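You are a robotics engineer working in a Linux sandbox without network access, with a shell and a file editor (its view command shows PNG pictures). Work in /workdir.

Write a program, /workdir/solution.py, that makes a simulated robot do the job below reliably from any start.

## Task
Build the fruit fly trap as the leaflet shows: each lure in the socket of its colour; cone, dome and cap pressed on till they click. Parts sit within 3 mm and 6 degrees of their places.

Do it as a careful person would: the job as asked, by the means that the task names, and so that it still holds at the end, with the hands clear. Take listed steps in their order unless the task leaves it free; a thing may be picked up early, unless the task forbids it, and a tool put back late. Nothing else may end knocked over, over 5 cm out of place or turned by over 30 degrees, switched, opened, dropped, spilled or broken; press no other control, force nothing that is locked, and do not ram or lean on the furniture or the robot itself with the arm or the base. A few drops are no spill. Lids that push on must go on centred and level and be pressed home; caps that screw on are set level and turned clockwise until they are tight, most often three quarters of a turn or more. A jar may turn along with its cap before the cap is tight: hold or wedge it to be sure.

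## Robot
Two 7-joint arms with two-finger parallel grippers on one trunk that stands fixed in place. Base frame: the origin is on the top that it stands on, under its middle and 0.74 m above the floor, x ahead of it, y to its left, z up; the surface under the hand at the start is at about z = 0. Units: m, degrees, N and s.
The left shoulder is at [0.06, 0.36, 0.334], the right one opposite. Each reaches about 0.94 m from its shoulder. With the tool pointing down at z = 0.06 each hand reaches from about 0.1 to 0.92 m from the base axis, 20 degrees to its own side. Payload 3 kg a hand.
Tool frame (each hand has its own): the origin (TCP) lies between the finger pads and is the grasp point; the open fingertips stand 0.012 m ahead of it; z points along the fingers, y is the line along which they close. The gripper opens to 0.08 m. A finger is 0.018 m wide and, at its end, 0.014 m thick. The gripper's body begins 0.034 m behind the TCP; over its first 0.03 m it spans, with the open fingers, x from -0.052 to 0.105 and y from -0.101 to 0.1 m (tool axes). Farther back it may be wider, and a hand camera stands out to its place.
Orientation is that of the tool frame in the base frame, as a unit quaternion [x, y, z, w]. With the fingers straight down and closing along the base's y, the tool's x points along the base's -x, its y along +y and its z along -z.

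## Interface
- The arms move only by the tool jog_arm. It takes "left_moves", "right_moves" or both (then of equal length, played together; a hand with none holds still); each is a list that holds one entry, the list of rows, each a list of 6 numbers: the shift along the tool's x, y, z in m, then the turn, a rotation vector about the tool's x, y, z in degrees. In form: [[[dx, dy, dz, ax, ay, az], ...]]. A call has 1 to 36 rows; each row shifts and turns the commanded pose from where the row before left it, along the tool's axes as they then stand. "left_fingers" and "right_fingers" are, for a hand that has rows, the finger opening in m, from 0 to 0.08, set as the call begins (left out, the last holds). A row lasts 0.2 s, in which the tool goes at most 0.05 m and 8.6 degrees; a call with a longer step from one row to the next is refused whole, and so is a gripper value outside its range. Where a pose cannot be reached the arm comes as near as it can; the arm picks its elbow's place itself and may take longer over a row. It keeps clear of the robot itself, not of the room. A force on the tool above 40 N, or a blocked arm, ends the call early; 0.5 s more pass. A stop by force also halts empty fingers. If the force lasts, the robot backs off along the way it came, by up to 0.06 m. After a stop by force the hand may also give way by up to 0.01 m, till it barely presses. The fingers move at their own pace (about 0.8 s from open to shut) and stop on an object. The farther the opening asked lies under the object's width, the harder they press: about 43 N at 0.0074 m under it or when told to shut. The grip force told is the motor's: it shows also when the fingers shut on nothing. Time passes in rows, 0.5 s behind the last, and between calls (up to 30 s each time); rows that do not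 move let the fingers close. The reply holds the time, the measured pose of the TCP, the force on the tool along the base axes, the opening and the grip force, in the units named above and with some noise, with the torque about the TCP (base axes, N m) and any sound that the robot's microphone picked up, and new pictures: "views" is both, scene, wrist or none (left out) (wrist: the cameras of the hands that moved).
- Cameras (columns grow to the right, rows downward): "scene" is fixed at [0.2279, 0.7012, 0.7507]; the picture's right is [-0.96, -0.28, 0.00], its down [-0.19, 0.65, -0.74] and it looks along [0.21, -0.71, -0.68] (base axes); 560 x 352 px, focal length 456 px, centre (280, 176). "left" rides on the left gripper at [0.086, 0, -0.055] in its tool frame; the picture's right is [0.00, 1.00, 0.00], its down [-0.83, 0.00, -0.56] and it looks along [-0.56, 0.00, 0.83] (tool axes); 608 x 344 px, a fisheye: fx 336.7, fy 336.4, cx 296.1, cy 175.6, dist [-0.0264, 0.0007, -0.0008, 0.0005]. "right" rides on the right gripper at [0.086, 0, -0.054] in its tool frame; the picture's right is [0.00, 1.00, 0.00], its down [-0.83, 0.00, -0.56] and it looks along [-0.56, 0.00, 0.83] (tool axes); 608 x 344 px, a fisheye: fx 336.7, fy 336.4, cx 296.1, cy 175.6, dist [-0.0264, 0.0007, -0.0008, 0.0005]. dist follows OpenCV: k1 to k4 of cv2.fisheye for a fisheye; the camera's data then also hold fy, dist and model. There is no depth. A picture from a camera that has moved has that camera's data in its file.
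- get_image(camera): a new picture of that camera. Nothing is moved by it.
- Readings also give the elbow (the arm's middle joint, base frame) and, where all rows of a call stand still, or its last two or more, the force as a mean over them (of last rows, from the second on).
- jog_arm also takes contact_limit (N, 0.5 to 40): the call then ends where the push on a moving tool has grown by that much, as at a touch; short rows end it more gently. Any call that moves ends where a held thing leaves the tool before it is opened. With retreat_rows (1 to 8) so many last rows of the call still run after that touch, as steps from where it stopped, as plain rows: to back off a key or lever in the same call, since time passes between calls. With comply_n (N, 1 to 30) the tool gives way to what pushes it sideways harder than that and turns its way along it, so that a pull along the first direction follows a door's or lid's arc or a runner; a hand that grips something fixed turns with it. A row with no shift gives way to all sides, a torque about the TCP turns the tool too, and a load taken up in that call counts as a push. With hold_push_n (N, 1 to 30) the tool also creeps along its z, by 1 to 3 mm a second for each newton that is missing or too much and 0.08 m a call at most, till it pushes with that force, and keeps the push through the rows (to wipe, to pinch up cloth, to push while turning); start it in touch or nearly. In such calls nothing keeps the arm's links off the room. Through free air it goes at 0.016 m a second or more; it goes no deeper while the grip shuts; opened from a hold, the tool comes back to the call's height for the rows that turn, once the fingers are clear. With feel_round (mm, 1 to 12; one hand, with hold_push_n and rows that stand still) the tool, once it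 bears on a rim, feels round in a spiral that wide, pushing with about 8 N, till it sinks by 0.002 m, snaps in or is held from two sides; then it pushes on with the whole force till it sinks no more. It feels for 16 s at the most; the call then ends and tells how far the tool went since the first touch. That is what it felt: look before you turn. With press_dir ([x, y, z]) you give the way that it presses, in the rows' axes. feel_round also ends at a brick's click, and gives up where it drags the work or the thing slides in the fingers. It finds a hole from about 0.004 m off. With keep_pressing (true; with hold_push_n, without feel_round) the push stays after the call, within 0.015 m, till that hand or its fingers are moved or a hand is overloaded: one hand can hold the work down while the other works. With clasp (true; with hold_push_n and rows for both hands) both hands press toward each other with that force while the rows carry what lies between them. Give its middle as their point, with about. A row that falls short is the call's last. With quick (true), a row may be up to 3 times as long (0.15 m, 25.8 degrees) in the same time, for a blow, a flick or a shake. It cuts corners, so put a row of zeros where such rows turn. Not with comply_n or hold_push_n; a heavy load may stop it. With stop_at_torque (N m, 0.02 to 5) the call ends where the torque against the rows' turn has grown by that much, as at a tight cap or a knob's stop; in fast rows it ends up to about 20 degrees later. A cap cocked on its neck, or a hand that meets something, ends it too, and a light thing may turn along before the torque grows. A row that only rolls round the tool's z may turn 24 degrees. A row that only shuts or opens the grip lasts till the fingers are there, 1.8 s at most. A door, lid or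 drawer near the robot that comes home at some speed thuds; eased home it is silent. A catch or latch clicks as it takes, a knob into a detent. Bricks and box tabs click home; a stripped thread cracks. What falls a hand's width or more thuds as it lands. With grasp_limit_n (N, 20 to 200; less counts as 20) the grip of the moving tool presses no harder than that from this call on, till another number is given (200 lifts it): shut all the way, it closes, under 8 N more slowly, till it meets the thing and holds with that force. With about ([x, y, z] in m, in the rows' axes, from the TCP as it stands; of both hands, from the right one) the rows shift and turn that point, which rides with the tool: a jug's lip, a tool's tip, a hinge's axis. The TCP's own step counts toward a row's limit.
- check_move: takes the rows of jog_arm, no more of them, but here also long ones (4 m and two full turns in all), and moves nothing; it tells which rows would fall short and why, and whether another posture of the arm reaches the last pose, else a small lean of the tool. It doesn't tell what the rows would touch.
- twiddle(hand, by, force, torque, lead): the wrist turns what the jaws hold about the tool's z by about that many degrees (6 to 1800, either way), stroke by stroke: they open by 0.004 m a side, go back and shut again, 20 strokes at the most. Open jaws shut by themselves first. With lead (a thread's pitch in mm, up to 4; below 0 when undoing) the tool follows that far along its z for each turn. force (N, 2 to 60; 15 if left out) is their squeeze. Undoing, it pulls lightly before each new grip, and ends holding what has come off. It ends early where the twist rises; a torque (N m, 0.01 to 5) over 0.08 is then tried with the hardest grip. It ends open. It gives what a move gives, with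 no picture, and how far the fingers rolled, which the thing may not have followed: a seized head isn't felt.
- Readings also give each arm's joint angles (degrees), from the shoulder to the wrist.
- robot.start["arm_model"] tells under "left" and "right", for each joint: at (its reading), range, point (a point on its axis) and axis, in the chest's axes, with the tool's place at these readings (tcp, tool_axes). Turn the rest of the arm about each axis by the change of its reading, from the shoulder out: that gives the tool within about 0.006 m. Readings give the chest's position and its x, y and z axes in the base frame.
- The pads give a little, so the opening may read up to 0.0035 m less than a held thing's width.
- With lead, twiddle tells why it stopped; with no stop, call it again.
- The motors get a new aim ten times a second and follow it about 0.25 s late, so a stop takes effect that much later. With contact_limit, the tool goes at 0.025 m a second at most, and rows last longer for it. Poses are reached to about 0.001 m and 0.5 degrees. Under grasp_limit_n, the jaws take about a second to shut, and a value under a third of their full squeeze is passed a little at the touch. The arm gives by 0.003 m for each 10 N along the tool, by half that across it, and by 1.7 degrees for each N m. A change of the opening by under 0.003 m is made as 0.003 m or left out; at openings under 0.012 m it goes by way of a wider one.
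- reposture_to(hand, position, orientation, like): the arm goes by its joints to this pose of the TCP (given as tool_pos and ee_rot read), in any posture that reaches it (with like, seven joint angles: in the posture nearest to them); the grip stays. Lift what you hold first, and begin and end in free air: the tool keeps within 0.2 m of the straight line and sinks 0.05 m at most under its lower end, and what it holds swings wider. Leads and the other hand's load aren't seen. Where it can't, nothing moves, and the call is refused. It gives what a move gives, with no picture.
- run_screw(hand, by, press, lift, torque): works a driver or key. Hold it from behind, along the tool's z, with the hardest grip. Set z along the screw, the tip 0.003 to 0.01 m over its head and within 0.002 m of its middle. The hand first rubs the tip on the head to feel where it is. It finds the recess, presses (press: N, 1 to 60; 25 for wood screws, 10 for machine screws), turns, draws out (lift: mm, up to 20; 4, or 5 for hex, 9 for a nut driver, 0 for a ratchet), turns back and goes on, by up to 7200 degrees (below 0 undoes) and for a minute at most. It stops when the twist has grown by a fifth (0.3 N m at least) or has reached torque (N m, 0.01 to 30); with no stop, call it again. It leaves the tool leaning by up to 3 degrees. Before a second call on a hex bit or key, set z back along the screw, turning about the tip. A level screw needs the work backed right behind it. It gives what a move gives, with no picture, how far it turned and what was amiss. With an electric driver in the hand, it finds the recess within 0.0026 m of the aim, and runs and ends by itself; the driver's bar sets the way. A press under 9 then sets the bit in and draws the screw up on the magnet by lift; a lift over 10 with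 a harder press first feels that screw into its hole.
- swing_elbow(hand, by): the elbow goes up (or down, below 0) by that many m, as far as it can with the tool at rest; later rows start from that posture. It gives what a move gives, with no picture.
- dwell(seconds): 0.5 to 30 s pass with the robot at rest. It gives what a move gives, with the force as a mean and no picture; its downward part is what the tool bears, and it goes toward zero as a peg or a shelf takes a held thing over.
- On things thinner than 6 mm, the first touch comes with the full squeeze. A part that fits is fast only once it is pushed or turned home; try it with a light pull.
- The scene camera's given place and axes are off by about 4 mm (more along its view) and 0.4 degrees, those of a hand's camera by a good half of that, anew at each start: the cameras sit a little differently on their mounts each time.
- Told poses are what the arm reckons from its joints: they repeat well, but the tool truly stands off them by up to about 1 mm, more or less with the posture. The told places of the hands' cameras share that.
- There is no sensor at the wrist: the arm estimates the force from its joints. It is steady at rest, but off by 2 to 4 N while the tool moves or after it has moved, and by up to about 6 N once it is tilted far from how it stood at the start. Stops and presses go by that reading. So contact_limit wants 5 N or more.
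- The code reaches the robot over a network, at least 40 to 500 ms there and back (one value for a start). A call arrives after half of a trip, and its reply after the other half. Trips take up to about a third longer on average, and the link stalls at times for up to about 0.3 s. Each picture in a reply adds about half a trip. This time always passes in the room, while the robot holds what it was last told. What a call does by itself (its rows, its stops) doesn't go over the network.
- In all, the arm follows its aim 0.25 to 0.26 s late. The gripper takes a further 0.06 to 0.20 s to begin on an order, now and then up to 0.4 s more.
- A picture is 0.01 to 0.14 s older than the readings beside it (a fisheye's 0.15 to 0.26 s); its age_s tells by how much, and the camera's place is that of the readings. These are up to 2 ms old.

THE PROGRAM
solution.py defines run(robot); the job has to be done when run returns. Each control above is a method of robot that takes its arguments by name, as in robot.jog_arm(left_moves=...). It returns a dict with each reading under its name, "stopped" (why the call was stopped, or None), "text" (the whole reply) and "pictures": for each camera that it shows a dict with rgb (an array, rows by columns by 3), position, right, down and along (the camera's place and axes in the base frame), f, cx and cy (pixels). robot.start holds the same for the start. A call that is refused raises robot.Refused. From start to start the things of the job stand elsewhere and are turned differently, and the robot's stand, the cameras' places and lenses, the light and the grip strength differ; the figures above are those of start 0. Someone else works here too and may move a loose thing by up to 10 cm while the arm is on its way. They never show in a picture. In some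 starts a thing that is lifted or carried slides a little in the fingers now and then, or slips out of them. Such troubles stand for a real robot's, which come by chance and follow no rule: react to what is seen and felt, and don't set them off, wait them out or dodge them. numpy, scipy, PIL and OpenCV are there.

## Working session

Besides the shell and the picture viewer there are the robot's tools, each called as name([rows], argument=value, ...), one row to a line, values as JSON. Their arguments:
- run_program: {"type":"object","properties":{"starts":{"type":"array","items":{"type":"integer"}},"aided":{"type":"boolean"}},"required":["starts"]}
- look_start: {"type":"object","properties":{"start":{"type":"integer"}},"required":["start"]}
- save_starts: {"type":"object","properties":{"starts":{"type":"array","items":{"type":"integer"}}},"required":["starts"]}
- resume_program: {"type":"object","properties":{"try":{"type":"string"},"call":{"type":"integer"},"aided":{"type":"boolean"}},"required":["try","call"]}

Start 0 reads:
time: 0.0
left_tool_pos: [0.5787, 0.2941, 0.3299]
left_ee_rot: [0.0, 1.0, 0.0, 0.0]
left_ft_force: [0.0, 0.0, 0.0]
left_ft_torque: [0.0, 0.0, 0.0]
left_grip_width: 0.0801
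left_finger_force: 0.1
left_joint angles: [4.8, -4.0, 2.4, 123.6, 0.2, 60.4, 7.1]
left_elbow: [0.1201, 0.351, 0.6549]
right_tool_pos: [0.6134, -0.1884, 0.2579]
right_ee_rot: [0.0, 1.0, 0.0, 0.0]
right_ft_force: [0.0, 0.0, 0.0]
right_ft_torque: [0.0, 0.0, 0.0]
right_grip_width: 0.0801
right_finger_force: 0.0
right_joint angles: [12.2, 9.9, 5.2, 117.3, -1.1, 52.8, 18.0]
right_elbow: [0.191, -0.324, 0.631]
chest position: [0.0, 0.0, 0.3341]
chest axes: [[1.0, 0.0, 0.0], [0.0, 1.0, 0.0], [0.0, 0.0, 1.0]]
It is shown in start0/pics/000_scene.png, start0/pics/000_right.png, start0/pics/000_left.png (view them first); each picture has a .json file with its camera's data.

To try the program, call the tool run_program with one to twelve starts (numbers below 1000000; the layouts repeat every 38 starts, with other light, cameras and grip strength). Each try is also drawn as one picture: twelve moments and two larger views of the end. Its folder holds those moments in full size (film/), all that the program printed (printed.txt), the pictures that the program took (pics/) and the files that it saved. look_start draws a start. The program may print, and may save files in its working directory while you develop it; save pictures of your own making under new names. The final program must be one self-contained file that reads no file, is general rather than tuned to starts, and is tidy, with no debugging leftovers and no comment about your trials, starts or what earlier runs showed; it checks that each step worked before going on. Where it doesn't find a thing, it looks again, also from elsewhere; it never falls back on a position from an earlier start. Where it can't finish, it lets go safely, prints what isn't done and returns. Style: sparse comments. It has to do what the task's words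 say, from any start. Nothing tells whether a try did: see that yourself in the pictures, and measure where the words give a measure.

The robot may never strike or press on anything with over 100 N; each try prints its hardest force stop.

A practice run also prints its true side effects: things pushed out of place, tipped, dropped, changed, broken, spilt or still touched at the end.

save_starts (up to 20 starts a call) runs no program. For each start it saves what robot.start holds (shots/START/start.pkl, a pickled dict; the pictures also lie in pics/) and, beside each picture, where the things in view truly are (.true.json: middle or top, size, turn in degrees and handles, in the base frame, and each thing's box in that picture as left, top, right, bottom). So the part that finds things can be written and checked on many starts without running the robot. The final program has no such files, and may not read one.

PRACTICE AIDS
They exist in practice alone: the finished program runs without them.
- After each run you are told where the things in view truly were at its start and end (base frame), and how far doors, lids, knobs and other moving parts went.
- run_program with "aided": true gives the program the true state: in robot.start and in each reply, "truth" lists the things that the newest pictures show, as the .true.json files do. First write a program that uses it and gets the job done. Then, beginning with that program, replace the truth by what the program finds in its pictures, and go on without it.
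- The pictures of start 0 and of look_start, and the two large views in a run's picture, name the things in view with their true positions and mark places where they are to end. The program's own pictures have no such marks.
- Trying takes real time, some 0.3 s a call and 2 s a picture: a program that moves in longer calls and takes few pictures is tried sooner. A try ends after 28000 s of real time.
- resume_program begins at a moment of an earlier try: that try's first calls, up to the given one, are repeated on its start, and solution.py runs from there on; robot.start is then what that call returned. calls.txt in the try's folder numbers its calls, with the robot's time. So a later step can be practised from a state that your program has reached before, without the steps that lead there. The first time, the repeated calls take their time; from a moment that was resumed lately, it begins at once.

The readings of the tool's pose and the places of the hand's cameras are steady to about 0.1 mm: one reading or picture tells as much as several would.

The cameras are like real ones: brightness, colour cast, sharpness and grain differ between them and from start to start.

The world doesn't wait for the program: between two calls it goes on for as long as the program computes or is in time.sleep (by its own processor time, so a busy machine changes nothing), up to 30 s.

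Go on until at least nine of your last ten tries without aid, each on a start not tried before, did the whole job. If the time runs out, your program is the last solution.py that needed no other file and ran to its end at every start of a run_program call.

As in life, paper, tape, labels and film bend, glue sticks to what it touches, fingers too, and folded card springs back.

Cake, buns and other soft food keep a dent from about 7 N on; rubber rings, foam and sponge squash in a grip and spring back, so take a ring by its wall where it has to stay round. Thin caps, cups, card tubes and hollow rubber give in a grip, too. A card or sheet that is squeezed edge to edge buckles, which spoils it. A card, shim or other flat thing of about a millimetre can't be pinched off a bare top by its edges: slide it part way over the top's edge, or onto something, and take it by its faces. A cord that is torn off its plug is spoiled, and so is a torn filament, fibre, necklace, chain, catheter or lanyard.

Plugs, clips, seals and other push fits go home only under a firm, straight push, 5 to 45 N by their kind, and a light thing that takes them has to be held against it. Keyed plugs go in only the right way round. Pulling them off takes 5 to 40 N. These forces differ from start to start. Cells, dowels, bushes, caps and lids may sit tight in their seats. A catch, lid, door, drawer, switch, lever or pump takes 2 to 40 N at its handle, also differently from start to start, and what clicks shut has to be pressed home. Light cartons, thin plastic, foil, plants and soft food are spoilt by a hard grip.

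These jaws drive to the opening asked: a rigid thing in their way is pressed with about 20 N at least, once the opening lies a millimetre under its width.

```bash
cd /workdir; ls -laR . | head -50; cat start0/pics/*.json
```

```text
.:
total 16
drwxr-xr-x  4 agent agent 4096 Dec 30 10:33 .
drwxr-xr-x 22 root  root  4096 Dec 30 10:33 ..
drwxr-xr-x  2 agent agent 4096 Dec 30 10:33 pics
drwxr-xr-x  3 agent agent 4096 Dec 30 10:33 start0

./pics:
total 8
drwxr-xr-x 2 agent agent 4096 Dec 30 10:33 .
drwxr-xr-x 4 agent agent 4096 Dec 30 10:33 ..

./start0:
total 12
drwxr-xr-x 3 agent agent 4096 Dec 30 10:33 .
drwxr-xr-x 4 agent agent 4096 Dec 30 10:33 ..
drwxr-xr-x 2 agent agent 4096 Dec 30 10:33 pics

./start0/pics:
total 912
drwxr-xr-x 2 agent agent   4096 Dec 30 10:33 .
drwxr-xr-x 3 agent agent   4096 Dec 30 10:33 ..
-rw-r--r-- 1 agent agent    273 Jan  1  1970 000_left.json
-rw-r--r-- 1 agent agent 308867 Jan  1  1970 000_left.png
-rw-r--r-- 1 agent agent    274 Jan  1  1970 000_right.json
-rw-r--r-- 1 agent agent 311932 Jan  1  1970 000_right.png
-rw-r--r-- 1 agent agent    198 Jan  1  1970 000_scene.json
-rw-r--r-- 1 agent agent 285624 Jan  1  1970 000_scene.png
{"position": [0.4932, 0.294, 0.3847], "right": [0.0013, 1.0, -0.0014], "down": [0.8278, -0.0003, 0.5612], "along": [0.5612, -0.0019, -0.8278], "f": 336.7, "cx": 296.1, "cy": 175.6, "fy": 336.4, "dist": [-0.0264, 0.0007, -0.0008, 0.0005], "model": "fisheye", "age_s": 0.202}{"position": [0.5281, -0.1891, 0.3128], "right": [0.001, 1.0, -0.0012], "down": [0.8274, -0.0001, 0.5617], "along": [0.5617, -0.0015, -0.8274], "f": 336.7, "cx": 296.1, "cy": 175.6, "fy": 336.4, "dist": [-0.0264, 0.0007, -0.0008, 0.0005], "model": "fisheye", "age_s": 0.234}{"position": [0.2279, 0.7012, 0.7507], "right": [-0.959, -0.2836, 0.0],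 "down": [-0.1918, 0.6486, -0.7365], "along": [0.2089, -0.7063, -0.6764], "f": 456.5, "cx": 280.0, "cy": 176.0, "age_s": 0.096}
```

View /workdir/start0/pics/000_scene.png

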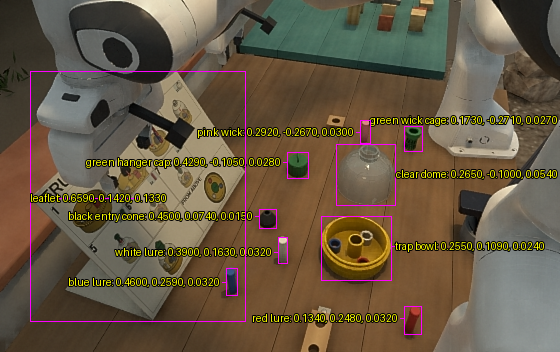

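View /workdir/start0/pics/000_right.png

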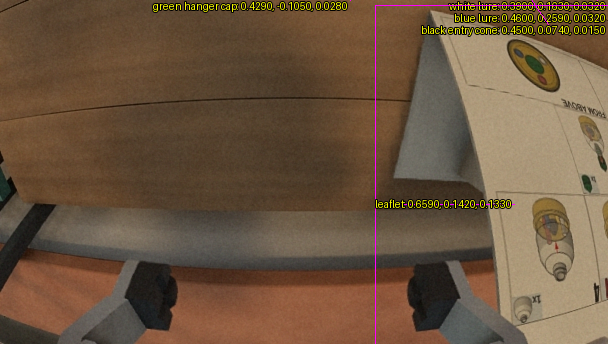

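View /workdir/start0/pics/000_left.png

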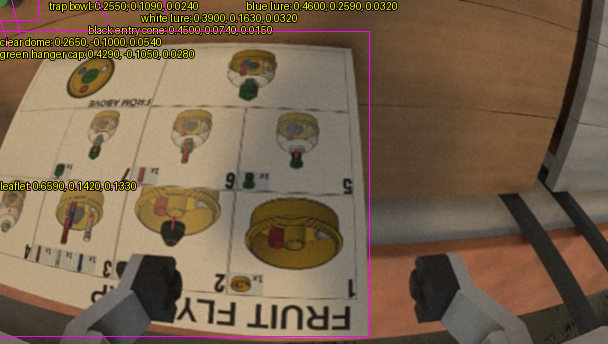

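save_starts(starts=[0,1,2,3,4,5,6,7,8,9,10,11,12,13,14,15,16,17,18,19])

```text
shots/0: start.pkl, pics/000_scene.true.json, pics/000_right.true.json, pics/000_left.true.json
shots/1: start.pkl, pics/000_scene.true.json, pics/000_right.true.json, pics/000_left.true.json
shots/2: start.pkl, pics/000_scene.true.json, pics/000_right.true.json, pics/000_left.true.json
shots/3: start.pkl, pics/000_scene.true.json, pics/000_right.true.json, pics/000_left.true.json
shots/4: start.pkl, pics/000_scene.true.json, pics/000_right.true.json, pics/000_left.true.json
shots/5: start.pkl, pics/000_scene.true.json, pics/000_right.true.json, pics/000_left.true.json
shots/6: start.pkl, pics/000_scene.true.json, pics/000_right.true.json, pics/000_left.true.json
shots/7: start.pkl, pics/000_scene.true.json, pics/000_right.true.json, pics/000_left.true.json
shots/8: start.pkl, pics/000_scene.true.json, pics/000_right.true.json, pics/000_left.true.json
shots/9: start.pkl, pics/000_scene.true.json, pics/000_right.true.json, pics/000_left.true.json
shots/10: start.pkl, pics/000_scene.true.json, pics/000_right.true.json, pics/000_left.true.json
shots/11: start.pkl, pics/000_scene.true.json, pics/000_right.true.json, pics/000_left.true.json
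shots/12: start.pkl, pics/000_scene.true.json, pics/000_right.true.json, pics/000_left.true.json
shots/13: start.pkl, pics/000_scene.true.json, pics/000_right.true.json, pics/000_left.true.json
shots/14: start.pkl, pics/000_scene.true.json, pics/000_right.true.json, pics/000_left.true.json
shots/15: start.pkl, pics/000_scene.true.json, pics/000_right.true.json, pics/000_left.true.json
shots/16: start.pkl, pics/000_scene.true.json, pics/000_right.true.json, pics/000_left.true.json
shots/17: start.pkl, pics/000_scene.true.json, pics/000_right.true.json, pics/000_left.true.json
shots/18: start.pkl, pics/000_scene.true.json, pics/000_right.true.json, pics/000_left.true.json
shots/19: start.pkl, pics/000_scene.true.json, pics/000_right.true.json, pics/000_left.true.json
```

```bash
cd /workdir; ls; nproc; free -g; python3 -c "import cv2, scipy, numpy, PIL; print(cv2.__version__, scipy.__version__, numpy.__version__, PIL.__version__)"; python3 --version; pip list 2>/dev/null | head -80
```

```text
pics
shots
start0
2
               total        used        free      shared  buff/cache   available
Mem:               3           0           3           0           0           3
Swap:              0           0           0
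4.12.0 1.16.1 2.3.5 12.3.0
Python 3.13.15
```

```bash
cd /workdir; ls shots/0 shots/0/pics; cat shots/0/pics/000_scene.true.json; python3 -c "
import pickle
d=pickle.load(open('shots/0/start.pkl','rb'))
for k,v in d.items():
    if k=='pictures':
        for c,p in v.items(): print(c,{a:(b if a!='rgb' else b.shape) for a,b in p.items()})
    else: print(k,v)
"
```

```text
shots/0:
pics
start.pkl

shots/0/pics:
000_left.json
000_left.png
000_left.true.json
000_right.json
000_right.png
000_right.true.json
000_scene.json
000_scene.png
000_scene.true.json
{"time_s": 0.0, "things": [{"name": "trap bowl", "centre": [0.255, 0.109, 0.024], "size": [0.136, 0.136, 0.048], "yaw": 33.0, "tilt": 0, "foot_top_z": [0.0, 0.048], "box": [321, 216, 391, 280]}, {"name": "red lure", "centre": [0.134, 0.248, 0.032], "size": [0.017, 0.017, 0.064], "yaw": -21.0, "tilt": 0, "foot_top_z": [0.0, 0.064], "box": [404, 306, 421, 334]}, {"name": "white lure", "centre": [0.39, 0.163, 0.032], "size": [0.017, 0.017, 0.064], "yaw": 127.0, "tilt": 0, "foot_top_z": [0.0, 0.064], "box": [278, 237, 287, 263]}, {"name": "blue lure", "centre": [0.46, 0.259, 0.032], "size": [0.017, 0.017, 0.064], "yaw": -71.0, "tilt": 0, "foot_top_z": [0.0, 0.064], "box": [226, 268, 237, 295]}, {"name": "green wick cage", "centre": [0.173, -0.271, 0.027], "size": [0.038, 0.038, 0.054], "yaw": -40.0, "tilt": 0, "foot_top_z": [0.0, 0.054], "box": [404, 126, 422, 151]}, {"name": "pink wick", "centre": [0.292, -0.267, 0.03], "size": [0.02, 0.02, 0.06], "yaw": -176.0, "tilt": 0, "foot_top_z": [0.0, 0.06], "box": [360, 120, 370, 143]}, {"name": "black entry cone", "centre": [0.45, 0.074, 0.015], "size": [0.038, 0.038, 0.03], "yaw": 170.0, "tilt": 0, "foot_top_z": [0.0, 0.03], "box": [259, 209, 276, 228]}, {"name": "clear dome", "centre":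 [0.265, -0.1, 0.054], "size": [0.134, 0.134, 0.108], "yaw": -121.0, "tilt": 0, "foot_top_z": [0.0, 0.108], "box": [336, 144, 395, 205]}, {"name": "green hanger cap", "centre": [0.429, -0.105, 0.028], "size": [0.049, 0.049, 0.057], "yaw": -72.0, "tilt": 0, "foot_top_z": [0.0, 0.057], "box": [287, 152, 308, 178]}, {"name": "leaflet", "centre": [0.659, 0.142, 0.133], "size": [0.42, 0.193, 0.265], "yaw": -94.0, "tilt": 0, "foot_top_z": [0.0, 0.265], "box": [30, 71, 245, 321]}]}stopped None
text time: 0.0
left_tool_pos: [0.5787, 0.2941, 0.3299]
left_ee_rot: [0.0, 1.0, 0.0, 0.0]
left_ft_force: [0.0, 0.0, 0.0]
left_ft_torque: [0.0, 0.0, 0.0]
left_grip_width: 0.0801
left_finger_force: 0.1
left_joint angles: [4.8, -4.0, 2.4, 123.6, 0.2, 60.4, 7.1]
left_elbow: [0.1201, 0.351, 0.6549]
right_tool_pos: [0.6134, -0.1884, 0.2579]
right_ee_rot: [0.0, 1.0, 0.0, 0.0]
right_ft_force: [0.0, 0.0, 0.0]
right_ft_torque: [0.0, 0.0, 0.0]
right_grip_width: 0.0801
right_finger_force: 0.0
right_joint angles: [12.2, 9.9, 5.2, 117.3, -1.1, 52.8, 18.0]
right_elbow: [0.191, -0.324, 0.631]
chest position: [0.0, 0.0, 0.3341]
chest axes: [[1.0, 0.0, 0.0], [0.0, 1.0, 0.0], [0.0, 0.0, 1.0]]
time 0.0
left_tool_pos [0.5787, 0.2941, 0.3299]
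left_ee_rot [0.0, 1.0, 0.0, 0.0]
left_ft_force [0.0, 0.0, 0.0]
left_ft_torque [0.0, 0.0, 0.0]
left_grip_width 0.0801
left_finger_force 0.1
left_joint angles [4.8, -4.0, 2.4, 123.6, 0.2, 60.4, 7.1]
left_elbow [0.1201, 0.351, 0.6549]
right_tool_pos [0.6134, -0.1884, 0.2579]
right_ee_rot [0.0, 1.0, 0.0, 0.0]
right_ft_force [0.0, 0.0, 0.0]
right_ft_torque [0.0, 0.0, 0.0]
right_grip_width 0.0801
right_finger_force 0.0
right_joint angles [12.2, 9.9, 5.2, 117.3, -1.1, 52.8, 18.0]
right_elbow [0.191, -0.324, 0.631]
chest position [0.0, 0.0, 0.3341]
chest axes [[1.0, 0.0, 0.0], [0.0, 1.0, 0.0], [0.0, 0.0, 1.0]]
scene {'position': array([0.2279, 0.7012, 0.7507]), 'right': array([-0.959 , -0.2836,  0.    ]), 'down': array([-0.1918,  0.6486, -0.7365]), 'along': array([ 0.2089, -0.7063, -0.6764]), 'f': 456.5, 'cx': 280.0, 'cy': 176.0, 'age_s': 0.096, 'rgb': (352, 560, 3)}
right {'position': array([ 0.5281, -0.1891,  0.3128]), 'right': array([ 0.001 ,  1.    , -0.0012]), 'down': array([ 8.274e-01, -1.000e-04,  5.617e-01]), 'along': array([ 0.5617, -0.0015, -0.8274]), 'f': 336.7, 'cx': 296.1, 'cy': 175.6, 'fy': 336.4, 'dist': array([-0.0264,  0.0007, -0.0008,  0.0005]), 'model': 'fisheye', 'age_s': 0.234, 'rgb': (344, 608, 3)}
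left {'position': array([0.4932, 0.294 , 0.3847]), 'right': array([ 0.0013,  1.    , -0.0014]), 'down': array([ 8.278e-01, -3.000e-04,  5.612e-01]), 'along': array([ 0.5612, -0.0019, -0.8278]), 'f': 336.7, 'cx': 296.1, 'cy': 175.6, 'fy': 336.4, 'dist': array([-0.0264,  0.0007, -0.0008,  0.0005]), 'model': 'fisheye', 'age_s': 0.202, 'rgb': (344, 608, 3)}
arm_model {'left': {'at': [4.75, -3.99, 2.45, 123.61, 0.21, 60.41, 7.09], 'range': [[-164.0, 164.0], [-99.0, 99.0], [-164.0, 164.0], [6.0, 174.0], [-164.0, 164.0], [-33.0, 179.0], [-209.0, 119.0]], 'point': [[0.06, 0.36, 0.0], [0.06, 0.36, 0.0], [0.0381, 0.3618, 0.3153], [0.1197, 0.3515, 0.321], [0.4914, 0.3049, 0.203], [0.4914, 0.3049, 0.203], [0.5787, 0.294, 0.0959]], 'axis': [[0.0, 0.0, -1.0], [0.0829, 0.9966, 0.0], [0.0694, -0.0058, -0.9976], [0.1252, 0.9921, 0.003], [-0.8627, 0.1074, 0.4942], [0.1234, 0.9924, -0.0003], [0.0004, 0.0002, 1.0]], 'slides': [False, False, False, False, False, False, False], 'tcp': [0.5787, 0.294, -0.0041], 'tool_axes': [[-1.0, 0.0, 0.0004], [0.0, 1.0, -0.0002], [-0.0004, -0.0002, -1.0]]}, 'right': {'at': [12.23, 9.91, 5.17, 117.28, -1.13, 52.82, 17.98], 'range': [[-164.0, 164.0], [-99.0, 99.0], [-164.0, 164.0], [6.0, 174.0], [-164.0, 164.0], [-33.0, 179.0], [-209.0, 119.0]], 'point': [[0.06, -0.36, 0.0], [0.06, -0.36, 0.0], [0.1132, -0.3485, 0.3113], [0.1907, -0.3241, 0.2972], [0.5296, -0.2156, 0.131], [0.5296, -0.2156, 0.131], [0.6134, -0.1884, 0.024]], 'axis': [[0.0, 0.0, 1.0], [-0.2119, 0.9773, 0.0], [0.1683, 0.0365, 0.9851], [-0.2978, 0.9545, 0.0155], [0.758, 0.2463, -0.604], [-0.3092, 0.951, -0.0001], [0.0005, 0.0, -1.0]], 'slides': [False, False, False, False, False, False, False], 'tcp': [0.6134, -0.1884, -0.076], 'tool_axes': [[-1.0, -0.0005, -0.0005], [-0.0005, 1.0, 0.0], [0.0005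, 0.0, -1.0]]}}
```

look_start(start=1)

```text
time: 0.0
left_tool_pos: [0.3061, 0.4183, 0.3443]
left_ee_rot: [-0.001, 1.0, 0.0, 0.0]
left_ft_force: [0.0, 0.0, 0.0]
left_ft_torque: [0.0, 0.0, 0.0]
left_grip_width: 0.08
left_finger_force: 0.1
left_joint angles: [7.0, -61.3, -16.9, 162.9, -15.2, 77.7, 2.1]
left_elbow: [-0.1739, 0.4131, 0.5551]
right_tool_pos: [0.6944, -0.3599, 0.2408]
right_ee_rot: [0.0, 1.0, 0.0, 0.0]
right_ft_force: [0.0, 0.0, 0.0]
right_ft_torque: [0.0, 0.0, 0.0]
right_grip_width: 0.08
right_finger_force: 0.1
right_joint angles: [0.7, 20.0, -0.8, 105.4, 0.3, 54.6, -0.2]
right_elbow: [0.2459, -0.359, 0.603]
chest position: [0.0001, -0.0001, 0.334]
chest axes: [[1.0, 0.0, 0.0], [0.0, 1.0, 0.0], [0.0, 0.0, 1.0]]
pictures: runs/002_start1/pics/000_scene.png, runs/002_start1/pics/000_right.png, runs/002_start1/pics/000_left.png
```

save_starts(starts=[20,21,22,23,24,25,26,27,28,29,30,31,32,33,34,35,36,37])

```text
shots/20: start.pkl, pics/000_scene.true.json, pics/000_right.true.json, pics/000_left.true.json
shots/21: start.pkl, pics/000_scene.true.json, pics/000_right.true.json, pics/000_left.true.json
shots/22: start.pkl, pics/000_scene.true.json, pics/000_right.true.json, pics/000_left.true.json
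shots/23: start.pkl, pics/000_scene.true.json, pics/000_right.true.json, pics/000_left.true.json
shots/24: start.pkl, pics/000_scene.true.json, pics/000_right.true.json, pics/000_left.true.json
shots/25: start.pkl, pics/000_scene.true.json, pics/000_right.true.json, pics/000_left.true.json
shots/26: start.pkl, pics/000_scene.true.json, pics/000_right.true.json, pics/000_left.true.json
shots/27: start.pkl, pics/000_scene.true.json, pics/000_right.true.json, pics/000_left.true.json
shots/28: start.pkl, pics/000_scene.true.json, pics/000_right.true.json, pics/000_left.true.json
shots/29: start.pkl, pics/000_scene.true.json, pics/000_right.true.json, pics/000_left.true.json
shots/30: start.pkl, pics/000_scene.true.json, pics/000_right.true.json, pics/000_left.true.json
shots/31: start.pkl, pics/000_scene.true.json, pics/000_right.true.json, pics/000_left.true.json
shots/32: start.pkl, pics/000_scene.true.json, pics/000_right.true.json, pics/000_left.true.json
shots/33: start.pkl, pics/000_scene.true.json, pics/000_right.true.json, pics/000_left.true.json
shots/34: start.pkl, pics/000_scene.true.json, pics/000_right.true.json, pics/000_left.true.json
shots/35: start.pkl, pics/000_scene.true.json, pics/000_right.true.json, pics/000_left.true.json
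shots/36: start.pkl, pics/000_scene.true.json, pics/000_right.true.json, pics/000_left.true.json
shots/37: start.pkl, pics/000_scene.true.json, pics/000_right.true.json, pics/000_left.true.json
```

```bash
cd /workdir; cat > montage.py <<'E'
import pickle,sys,numpy as np,cv2
def load(s): return pickle.load(open(f'shots/{s}/start.pkl','rb'))
for k,rng in enumerate([range(0,9),range(9,18)]):
    ims=[]
    for s in rng:
        im=load(s)['pictures']['scene']['rgb'].copy()
        cv2.putText(im,str(s),(5,20),0,0.7,(255,255,0),2); ims.append(im)
    m=np.vstack([np.hstack(ims[i*3:i*3+3]) for i in range(3)])
    cv2.imwrite(f'pics/m{k}.png',m[:,:,::-1])
E
python3 montage.py
```

```text
(no output)
```

View /workdir/pics/m0.png

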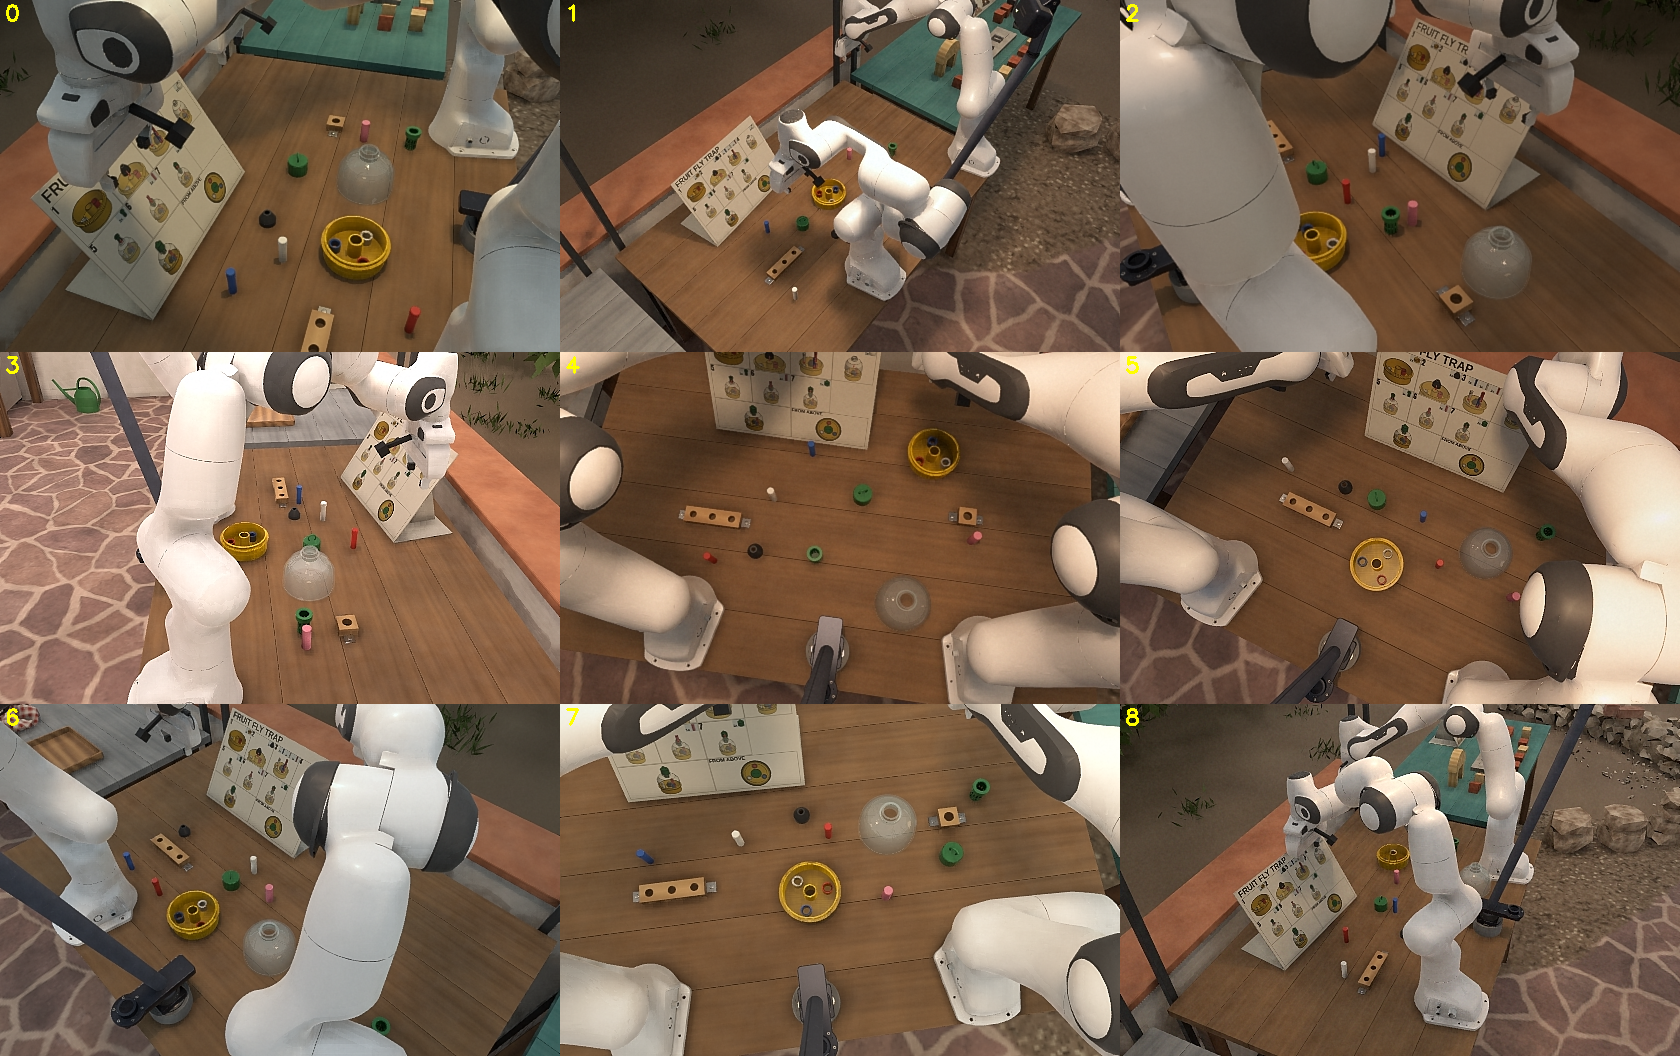

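```bash
cd /workdir; cat > tab.py <<'E'
import json,pickle,numpy as np
for s in range(38):
    T={}
    for c in ['scene','left','right']:
        for t in json.load(open(f'shots/{s}/pics/000_{c}.true.json'))['things']: T.setdefault(t['name'],t)
    d=pickle.load(open(f'shots/{s}/start.pkl','rb'))
    print(s,' | '.join(f"{n.replace(' ','_')[:12]} {t['centre'][0]:.2f},{t['centre'][1]:.2f}"+(f" y{t['yaw']:.0f}" if n in('leaflet',) else '') for n,t in T.items()))
E
python3 tab.py
```

```text
0 trap_bowl 0.26,0.11 | red_lure 0.13,0.25 | white_lure 0.39,0.16 | blue_lure 0.46,0.26 | green_wick_c 0.17,-0.27 | pink_wick 0.29,-0.27 | black_entry_ 0.45,0.07 | clear_dome 0.27,-0.10 | green_hanger 0.43,-0.10 | leaflet 0.66,0.14 y-94
1 trap_bowl 0.36,0.20 | red_lure 0.17,0.32 | white_lure 0.17,0.61 | blue_lure 0.43,0.48 | green_wick_c 0.30,-0.16 | pink_wick 0.43,-0.02 | black_entry_ 0.23,0.32 | clear_dome 0.17,-0.02 | green_hanger 0.35,0.37 | leaflet 0.65,0.44 y-84
2 trap_bowl 0.21,-0.04 | red_lure 0.34,0.04 | white_lure 0.44,0.10 | blue_lure 0.49,0.14 | green_wick_c 0.37,-0.08 | pink_wick 0.42,-0.09 | clear_dome 0.49,-0.28 | green_hanger 0.32,0.15 | leaflet 0.65,0.07 y-84
3 trap_bowl 0.15,0.14 | red_lure 0.46,0.11 | white_lure 0.40,0.26 | blue_lure 0.34,0.37 | green_wick_c 0.28,-0.20 | pink_wick 0.27,-0.25 | black_entry_ 0.31,0.29 | clear_dome 0.31,-0.04 | green_hanger 0.34,0.10 | leaflet 0.64,0.34 y-80
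4 trap_bowl 0.53,-0.20 | red_lure 0.18,0.32 | white_lure 0.36,0.20 | blue_lure 0.50,0.12 | green_wick_c 0.22,0.06 | pink_wick 0.32,-0.32 | black_entry_ 0.21,0.22 | clear_dome 0.13,-0.16 | green_hanger 0.40,-0.03 | leaflet 0.63,0.18 y-91
5 trap_bowl 0.23,0.01 | red_lure 0.29,-0.14 | white_lure 0.37,0.35 | blue_lure 0.39,-0.05 | green_wick_c 0.49,-0.35 | pink_wick 0.30,-0.34 | black_entry_ 0.38,0.18 | clear_dome 0.37,-0.23 | green_hanger 0.39,0.09 | leaflet 0.65,-0.00 y-89
6 trap_bowl 0.18,0.14 | red_lure 0.17,0.28 | white_lure 0.41,0.15 | blue_lure 0.17,0.42 | green_wick_c 0.27,-0.38 | pink_wick 0.37,0.05 | black_entry_ 0.37,0.43 | clear_dome 0.25,-0.07 | green_hanger 0.33,0.16 | leaflet 0.63,0.31 y-91
7 trap_bowl 0.24,-0.01 | red_lure 0.37,-0.07 | white_lure 0.38,0.13 | blue_lure 0.36,0.34 | green_wick_c 0.43,-0.43 | pink_wick 0.21,-0.18 | black_entry_ 0.43,-0.02 | clear_dome 0.37,-0.21 | green_hanger 0.28,-0.34 | leaflet 0.61,0.17 y-92
8 trap_bowl 0.46,-0.23 | red_lure 0.43,0.25 | white_lure 0.36,0.39 | blue_lure 0.33,0.05 | green_wick_c 0.25,-0.41 | pink_wick 0.39,-0.11 | clear_dome 0.11,-0.20 | green_hanger 0.39,0.05 | leaflet 0.62,0.23 y-97
9 trap_bowl 0.17,0.03 | red_lure 0.18,0.41 | white_lure 0.35,0.60 | blue_lure 0.33,0.34 | green_wick_c 0.16,-0.21 | pink_wick 0.24,-0.18 | black_entry_ 0.41,0.12 | clear_dome 0.44,-0.08 | green_hanger 0.32,0.27 | leaflet 0.56,0.28 y-93
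10 trap_bowl 0.30,0.08 | red_lure 0.17,0.17 | white_lure 0.34,0.37 | blue_lure 0.42,0.08 | green_wick_c 0.27,-0.26 | pink_wick 0.18,-0.09 | black_entry_ 0.37,0.22 | clear_dome 0.32,-0.12 | green_hanger 0.09,0.07 | leaflet 0.62,0.14 y-86
11 trap_bowl 0.30,0.17 | red_lure 0.42,0.24 | white_lure 0.38,0.45 | green_wick_c 0.13,-0.18 | pink_wick 0.18,-0.04 | black_entry_ 0.45,0.35 | clear_dome 0.49,-0.14 | green_hanger 0.47,0.09 | leaflet 0.66,0.18 y-93
12 trap_bowl 0.26,0.08 | red_lure 0.23,0.42 | blue_lure 0.20,0.22 | green_wick_c 0.27,-0.16 | pink_wick 0.44,-0.10 | black_entry_ 0.39,0.03 | clear_dome 0.14,-0.16 | green_hanger 0.53,-0.12 | leaflet 0.63,0.24 y-84
13 trap_bowl 0.17,-0.08 | red_lure 0.46,0.12 | white_lure 0.17,0.10 | blue_lure 0.37,0.18 | green_wick_c 0.44,-0.28 | pink_wick 0.34,-0.11 | black_entry_ 0.43,0.04 | clear_dome 0.22,-0.45 | green_hanger 0.32,-0.01 | leaflet 0.64,0.01 y-86
14 trap_bowl 0.36,0.02 | red_lure 0.44,0.18 | white_lure 0.33,0.16 | blue_lure 0.28,0.19 | pink_wick 0.47,-0.04 | black_entry_ 0.33,0.24 | clear_dome 0.22,-0.21 | green_hanger 0.46,-0.20 | leaflet 0.65,0.05 y-84
15 trap_bowl 0.21,-0.08 | red_lure 0.38,-0.09 | white_lure 0.37,-0.13 | blue_lure 0.32,-0.07 | black_entry_ 0.19,0.28 | clear_dome 0.23,-0.34 | green_hanger 0.55,-0.47 | leaflet 0.60,0.08 y-91
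16 trap_bowl 0.49,-0.28 | red_lure 0.40,0.35 | white_lure 0.18,0.02 | blue_lure 0.34,0.13 | green_wick_c 0.30,-0.35 | pink_wick 0.42,-0.12 | black_entry_ 0.41,0.08 | clear_dome 0.15,-0.21 | green_hanger 0.28,-0.17 | leaflet 0.65,0.10 y-83
17 trap_bowl 0.36,-0.03 | red_lure 0.13,-0.02 | white_lure 0.10,0.13 | blue_lure 0.14,0.10 | green_wick_c 0.49,-0.39 | pink_wick 0.16,-0.26 | black_entry_ 0.41,0.16 | clear_dome 0.24,-0.43 | green_hanger 0.21,-0.19 | leaflet 0.65,-0.01 y-100
18 trap_bowl 0.16,0.06 | red_lure 0.32,-0.04 | white_lure 0.23,0.18 | blue_lure 0.13,0.49 | green_wick_c 0.24,-0.37 | pink_wick 0.21,-0.43 | black_entry_ 0.33,0.21 | clear_dome 0.10,-0.16 | green_hanger 0.40,-0.09 | leaflet 0.56,0.27 y-90
19 trap_bowl 0.31,-0.01 | red_lure 0.35,0.23 | white_lure 0.33,0.13 | blue_lure 0.45,0.27 | green_wick_c 0.32,-0.49 | pink_wick 0.18,-0.24 | black_entry_ 0.20,0.21 | clear_dome 0.28,-0.23 | green_hanger 0.53,-0.29 | leaflet 0.62,0.15 y-89
20 trap_bowl 0.21,-0.02 | red_lure 0.20,0.51 | white_lure 0.24,0.32 | blue_lure 0.38,0.36 | green_wick_c 0.13,-0.24 | pink_wick 0.46,0.08 | black_entry_ 0.33,0.30 | clear_dome 0.39,-0.09 | green_hanger 0.26,0.16 | leaflet 0.63,0.31 y-77
21 trap_bowl 0.18,0.17 | red_lure 0.45,0.25 | white_lure 0.35,0.30 | blue_lure 0.29,0.19 | green_wick_c 0.43,-0.35 | pink_wick 0.44,-0.19 | black_entry_ 0.40,0.00 | clear_dome 0.25,-0.12 | green_hanger 0.21,-0.27 | leaflet 0.64,0.23 y-81
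22 trap_bowl 0.22,0.10 | red_lure 0.44,0.20 | green_wick_c 0.22,-0.29 | pink_wick 0.45,-0.20 | black_entry_ 0.51,0.23 | clear_dome 0.33,-0.15 | green_hanger 0.46,0.02 | leaflet 0.67,0.21 y-87
23 trap_bowl 0.43,0.45 | red_lure 0.46,0.20 | white_lure 0.14,0.60 | blue_lure 0.15,0.27 | green_wick_c 0.37,0.15 | pink_wick 0.24,-0.15 | black_entry_ 0.47,0.13 | clear_dome 0.22,0.04 | green_hanger 0.46,-0.05 | leaflet 0.66,0.40 y-91
24 trap_bowl 0.20,0.05 | red_lure 0.29,0.18 | white_lure 0.39,0.17 | blue_lure 0.20,0.27 | green_wick_c 0.47,-0.21 | pink_wick 0.34,-0.19 | black_entry_ 0.38,-0.02 | clear_dome 0.21,-0.22 | green_hanger 0.46,0.02 | leaflet 0.62,0.14 y-89
25 trap_bowl 0.47,0.13 | red_lure 0.35,0.31 | white_lure 0.30,0.48 | blue_lure 0.27,0.10 | green_wick_c 0.39,-0.21 | pink_wick 0.33,-0.18 | black_entry_ 0.40,-0.03 | clear_dome 0.14,-0.15 | green_hanger 0.15,0.18 | leaflet 0.67,0.12 y-90
26 trap_bowl 0.40,0.32 | red_lure 0.46,0.07 | white_lure 0.44,0.44 | blue_lure 0.15,0.20 | green_wick_c 0.22,-0.43 | pink_wick 0.11,-0.06 | black_entry_ 0.18,0.06 | clear_dome 0.38,-0.07 | green_hanger 0.28,0.09 | leaflet 0.66,0.23 y-94
27 trap_bowl 0.41,0.52 | red_lure 0.32,0.65 | white_lure 0.18,0.63 | blue_lure 0.25,0.51 | green_wick_c 0.47,0.08 | pink_wick 0.43,-0.18 | black_entry_ 0.42,0.40 | clear_dome 0.16,0.10 | green_hanger 0.34,0.08 | leaflet 0.62,0.45 y-95
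28 trap_bowl 0.31,0.02 | white_lure 0.43,0.13 | blue_lure 0.41,0.19 | green_wick_c 0.44,-0.20 | pink_wick 0.13,-0.51 | black_entry_ 0.47,-0.04 | clear_dome 0.29,-0.21 | green_hanger 0.46,-0.11 | leaflet 0.67,0.04 y-91
29 trap_bowl 0.36,0.04 | red_lure 0.38,0.52 | white_lure 0.38,0.15 | blue_lure 0.38,0.31 | green_wick_c 0.49,-0.01 | black_entry_ 0.44,0.27 | clear_dome 0.55,-0.17 | green_hanger 0.20,0.05 | leaflet 0.65,0.29 y-89
30 trap_bowl 0.43,0.17 | red_lure 0.29,-0.00 | white_lure 0.46,0.29 | blue_lure 0.11,0.17 | green_wick_c 0.20,-0.17 | pink_wick 0.28,-0.39 | black_entry_ 0.20,0.19 | clear_dome 0.38,-0.13 | green_hanger 0.46,-0.27 | leaflet 0.67,-0.00 y-93
31 trap_bowl 0.36,-0.10 | red_lure 0.25,0.12 | white_lure 0.34,0.16 | blue_lure 0.09,0.06 | green_wick_c 0.48,-0.41 | pink_wick 0.12,-0.08 | black_entry_ 0.34,0.35 | clear_dome 0.01,-0.19 | green_hanger 0.22,0.00 | leaflet 0.57,0.05 y-88
32 trap_bowl 0.21,0.04 | red_lure 0.32,0.17 | white_lure 0.50,0.17 | blue_lure 0.23,0.19 | green_wick_c 0.49,-0.06 | pink_wick 0.47,-0.23 | black_entry_ 0.41,0.30 | clear_dome 0.21,-0.19 | green_hanger 0.49,-0.31 | leaflet 0.66,0.20 y-88
33 trap_bowl 0.22,-0.04 | red_lure 0.32,-0.07 | white_lure 0.29,0.09 | blue_lure 0.30,0.14 | green_wick_c 0.05,-0.10 | pink_wick 0.13,-0.18 | black_entry_ 0.41,0.15 | clear_dome 0.32,-0.21 | green_hanger 0.15,0.08 | leaflet 0.56,-0.03 y-90
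34 trap_bowl 0.38,0.12 | red_lure 0.16,0.45 | white_lure 0.30,0.33 | blue_lure 0.18,0.09 | pink_wick 0.35,-0.12 | black_entry_ 0.29,0.46 | clear_dome 0.51,-0.27 | green_hanger 0.21,0.02 | leaflet 0.61,0.20 y-95
35 trap_bowl 0.16,0.07 | red_lure 0.22,0.20 | white_lure 0.25,0.27 | blue_lure 0.35,0.29 | green_wick_c 0.54,-0.01 | pink_wick 0.39,-0.29 | black_entry_ 0.41,-0.02 | clear_dome 0.20,-0.13 | green_hanger 0.47,0.09 | leaflet 0.52,0.38 y-77
36 trap_bowl 0.31,0.23 | red_lure 0.44,0.23 | white_lure 0.30,0.46 | blue_lure 0.49,0.07 | green_wick_c 0.10,-0.23 | pink_wick 0.38,0.07 | black_entry_ 0.39,0.00 | clear_dome 0.39,-0.17 | green_hanger 0.13,0.12 | leaflet 0.59,0.34 y-93
37 trap_bowl 0.23,-0.05 | red_lure 0.50,0.17 | white_lure 0.22,0.23 | blue_lure 0.27,0.10 | green_wick_c 0.23,-0.28 | pink_wick 0.34,-0.29 | black_entry_ 0.46,0.03 | clear_dome 0.58,-0.27 | green_hanger 0.41,-0.17 | leaflet 0.66,0.07 y-92
```

```bash
cd /workdir; mkdir -p dev; cat > dev/base.py <<'E'
import numpy as np, cv2, pickle
from scipy.spatial.transform import Rotation as Rot

DOWN = np.diag([-1.0, 1.0, -1.0])
def rz(a): return Rot.from_euler('z', a, degrees=True).as_matrix()
def ry(a): return Rot.from_euler('y', a, degrees=True).as_matrix()
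def rx(a): return Rot.from_euler('x', a, degrees=True).as_matrix()

class Bot:
    def __init__(s, robot):
        s.r = robot; s.last = robot.start
    def pose(s, h):
        return np.array(s.last[h+'_tool_pos'], float), Rot.from_quat(s.last[h+'_ee_rot']).as_matrix()
    def rows(s, p0, R0, p1, R1, step=0.04, ang=8.0):
        rv = Rot.from_matrix(R0.T @ R1).as_rotvec()
        n = int(max(1, np.ceil(np.linalg.norm(p1-p0)/step), np.ceil(np.degrees(np.linalg.norm(rv))/ang)))
        out = []; R = R0
        for i in range(n):
            out.append([float(v) for v in np.r_[R.T @ (p1-p0)/n, np.degrees(rv)/n]])
            R = R @ Rot.from_rotvec(rv/n).as_matrix()
        return out
    def move(s, h, p, R=None, fingers=None, step=0.04, views='none', still=0, **kw):
        p0, R0 = s.pose(h)
        R = R0 if R is None else R
        rows = s.rows(p0, R0, np.array(p, float), R, step) + [[0.0]*6]*still
        while rows:
            a = {h+'_moves': [rows[:36]]}; rows = rows[36:]
            if fingers is not None: a[h+'_fingers'] = fingers
            s.last = s.r.jog_arm(views='none' if rows else views, **a, **kw)
            if s.last['stopped']: break
        return s.last
    def shot(s, h):
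        return s.r.get_image(camera=h)
E
cat > dev/exp1.py <<'E'
def run(robot):
    b = Bot(robot)
    T = {t['name']: t for t in robot.start['truth']}
    print(robot.start['truth'])
    L = np.array(T['leaflet']['centre'])
    CAM = np.array([0.086, 0, -0.055]); AL = np.array([-0.56, 0, 0.83])
    def look(h, tgt, dist, R):
        p = np.array(tgt) - R @ AL * dist - R @ CAM
        r = b.move(h, p, R, still=2)
        print(h, p.round(3), r['text'])
        r = b.shot(h)
        return r
    b.move('right', [0.4, -0.4, 0.35], DOWN)
    b.move('left', [0.35, 0.3, 0.35], DOWN)
    R = ry(-20) @ DOWN
    r = look('left', L + [-0.01,0,0], 0.33, R)
    print(r['text']); print(r.keys())
    for dy in (0.11, -0.1):
        for dz in (0.05, -0.05):
            look('left', L + [dz*0.6, dy, dz], 0.2, R)
    b.move('left', [0.35, 0.3, 0.3], DOWN)
    for n in ['trap bowl', 'black entry cone', 'white lure', 'red lure']:
        c = np.array(T[n]['centre'])
        b.move('left', [c[0], c[1], 0.2], DOWN)
        look('left', c, 0.2, DOWN)
        look('left', c, 0.16, ry(34) @ DOWN)
        b.move('left', [c[0], c[1], 0.25], DOWN)
    b.move('left', [0.35, 0.45, 0.3], DOWN)
    for n in ['clear dome', 'green hanger cap', 'pink wick', 'green wick cage']:
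        c = np.array(T[n]['centre'])
        b.move('right', [c[0], c[1], 0.25], DOWN)
        look('right', c, 0.23, DOWN)
        look('right', c, 0.2, ry(34) @ DOWN)
        b.move('right', [c[0], c[1], 0.25], DOWN)
E
cat dev/base.py dev/exp1.py > solution.py
```

```text
(no output)
```

run_program(starts=[0], aided=true)

```text
start 0: the program ran to its end; ended at 96 s after 62 calls; force stops 0; side effects: none; picture: runs/004_start0/film.png
truly, at the start (base frame, m): trap bowl middle [0.255, 0.109, 0.024], turned 33.0 degrees; red lure middle [0.134, 0.248, 0.032], turned -21.0 degrees; white lure middle [0.39, 0.163, 0.032], turned 127.0 degrees; blue lure middle [0.46, 0.259, 0.032], turned -71.0 degrees; green wick cage middle [0.173, -0.271, 0.027], turned -40.0 degrees; pink wick middle [0.292, -0.267, 0.03], turned -176.0 degrees; black entry cone middle [0.45, 0.074, 0.015], turned 170.0 degrees; clear dome middle [0.265, -0.1, 0.054], turned -121.0 degrees; green hanger cap middle [0.429, -0.105, 0.028], turned -72.0 degrees; leaflet middle [0.659, 0.142, 0.133], turned -94.0 degrees
truly, at the end (base frame, m): trap bowl middle [0.255, 0.109, 0.024], turned 33.0 degrees; red lure middle [0.134, 0.248, 0.032], turned -21.0 degrees; white lure middle [0.39, 0.163, 0.032], turned 127.0 degrees; blue lure middle [0.46, 0.259, 0.032], turned -71.0 degrees; green wick cage middle [0.173, -0.271, 0.027], turned -40.0 degrees; pink wick middle [0.292, -0.267, 0.03], turned -176.0 degrees; black entry cone middle [0.45, 0.074, 0.015], turned 170.0 degrees; clear dome middle [0.265, -0.1, 0.054], turned -121.0 degrees; green hanger cap middle [0.429, -0.105, 0.028], turned -72.0 degrees
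 -33.2]
left_elbow: [-0.1522, 0.115, 0.2929]
right_tool_pos: [0.2803, -0.266, 0.2134]
right_ee_rot: [0.0, 1.0, 0.001, -0.017]
right_ft_force: [0.3, 0.1, -0.2]
right_ft_torque: [0.04, 0.02, 0.02]
right_grip_width: 0.0801
right_finger_force: 0.1
right_joint angles: [-35.3, -96.4, 67.0, 172.5, 67.2, 101.1, -28.4]
right_elbow: [-0.155, -0.1149, 0.331]
right hand out of reach, approached as far as the arm can: row 1 (row 1: the arm would meet the robot's body; short by 0.015 m and 5.0 degrees)
right joints allow a turn about the tool's z of: [0.0, -180.0]
chest position: [0.0, 0.0, 0.3341]
chest axes: [[1.0, 0.0, 0.0], [0.0, 1.0, 0.0], [0.0, 0.0, 1.0]]
right [ 0.13  -0.271  0.163] time: 90.2
left_tool_pos: [0.1958, 0.2699, 0.1406]
left_ee_rot: [0.001, 0.974, 0.003, -0.225]
left_ft_force: [1.4, -0.3, 1.8]
left_ft_torque: [-0.04, 0.13, 0.16]
left_grip_width: 0.0801
left_finger_force: 0.1
left_joint angles: [-34.4, -98.6, 85.5, 173.7, 72.1, 121.4, -33.2]
left_elbow: [-0.1522, 0.115, 0.2929]
right_tool_pos: [0.2634, -0.2682, 0.25]
right_ee_rot: [0.0, 1.0, 0.001, 0.0]
right_ft_force: [2.3, 0.9, 0.4]
right_ft_torque: [-0.02, 0.35, -0.12]
right_grip_width: 0.0801
right_finger_force: 0.0
right_joint angles: [-28.0, -93.6, 54.6, 173.7, 55.2, 97.3, -22.9]
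right_elbow: [-0.1892, -0.1508, 0.3619]
right hand out of reach, approached as far as the arm can: row 1 (row 1: joint 4 at its end (1 is at the shoulder); short by 0.04 m and 0.0 degrees)
right joints allow a turn about the tool's z of: [140.0, -180.0]
chest position: [0.0, 0.0, 0.3341]
chest axes: [[1.0, 0.0, 0.0], [0.0, 1.0, 0.0], [0.0, 0.0, 1.0]]
right [ 0.214 -0.271  0.134] time: 93.3
left_tool_pos: [0.1958, 0.2699, 0.1406]
left_ee_rot: [0.001, 0.974, 0.003, -0.225]
left_ft_force: [1.4, -0.3, 1.7]
left_mean force: [1.36, -0.29, 1.77]
left_ft_torque: [-0.04, 0.13, 0.16]
left_grip_width: 0.0801
left_finger_force: 0.0
left_joint angles: [-34.4, -98.6, 85.5, 173.7, 72.1, 121.4, -33.2]
left_elbow: [-0.1522, 0.115, 0.2929]
right_tool_pos: [0.2139, -0.2711, 0.1332]
right_ee_rot: [-0.003, 0.957, 0.0, -0.291]
right_ft_force: [0.0, 0.3, 0.7]
right_mean force: [0.79, 0.17, 0.09]
right_ft_torque: [0.25, 0.08, 0.16]
right_grip_width: 0.0801
right_finger_force: 0.1
right_joint angles: [-44.2, -64.3, 81.3, 168.4, 58.9, 95.9, -29.3]
right_elbow: [-0.0838, -0.107, 0.482]
right joints allow a turn about the tool's z of: [10.0, -200.0]
chest position: [0.0, 0.0, 0.3341]
chest axes: [[1.0, 0.0, 0.0], [0.0, 1.0, 0.0], [0.0, 0.0, 1.0]]
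```

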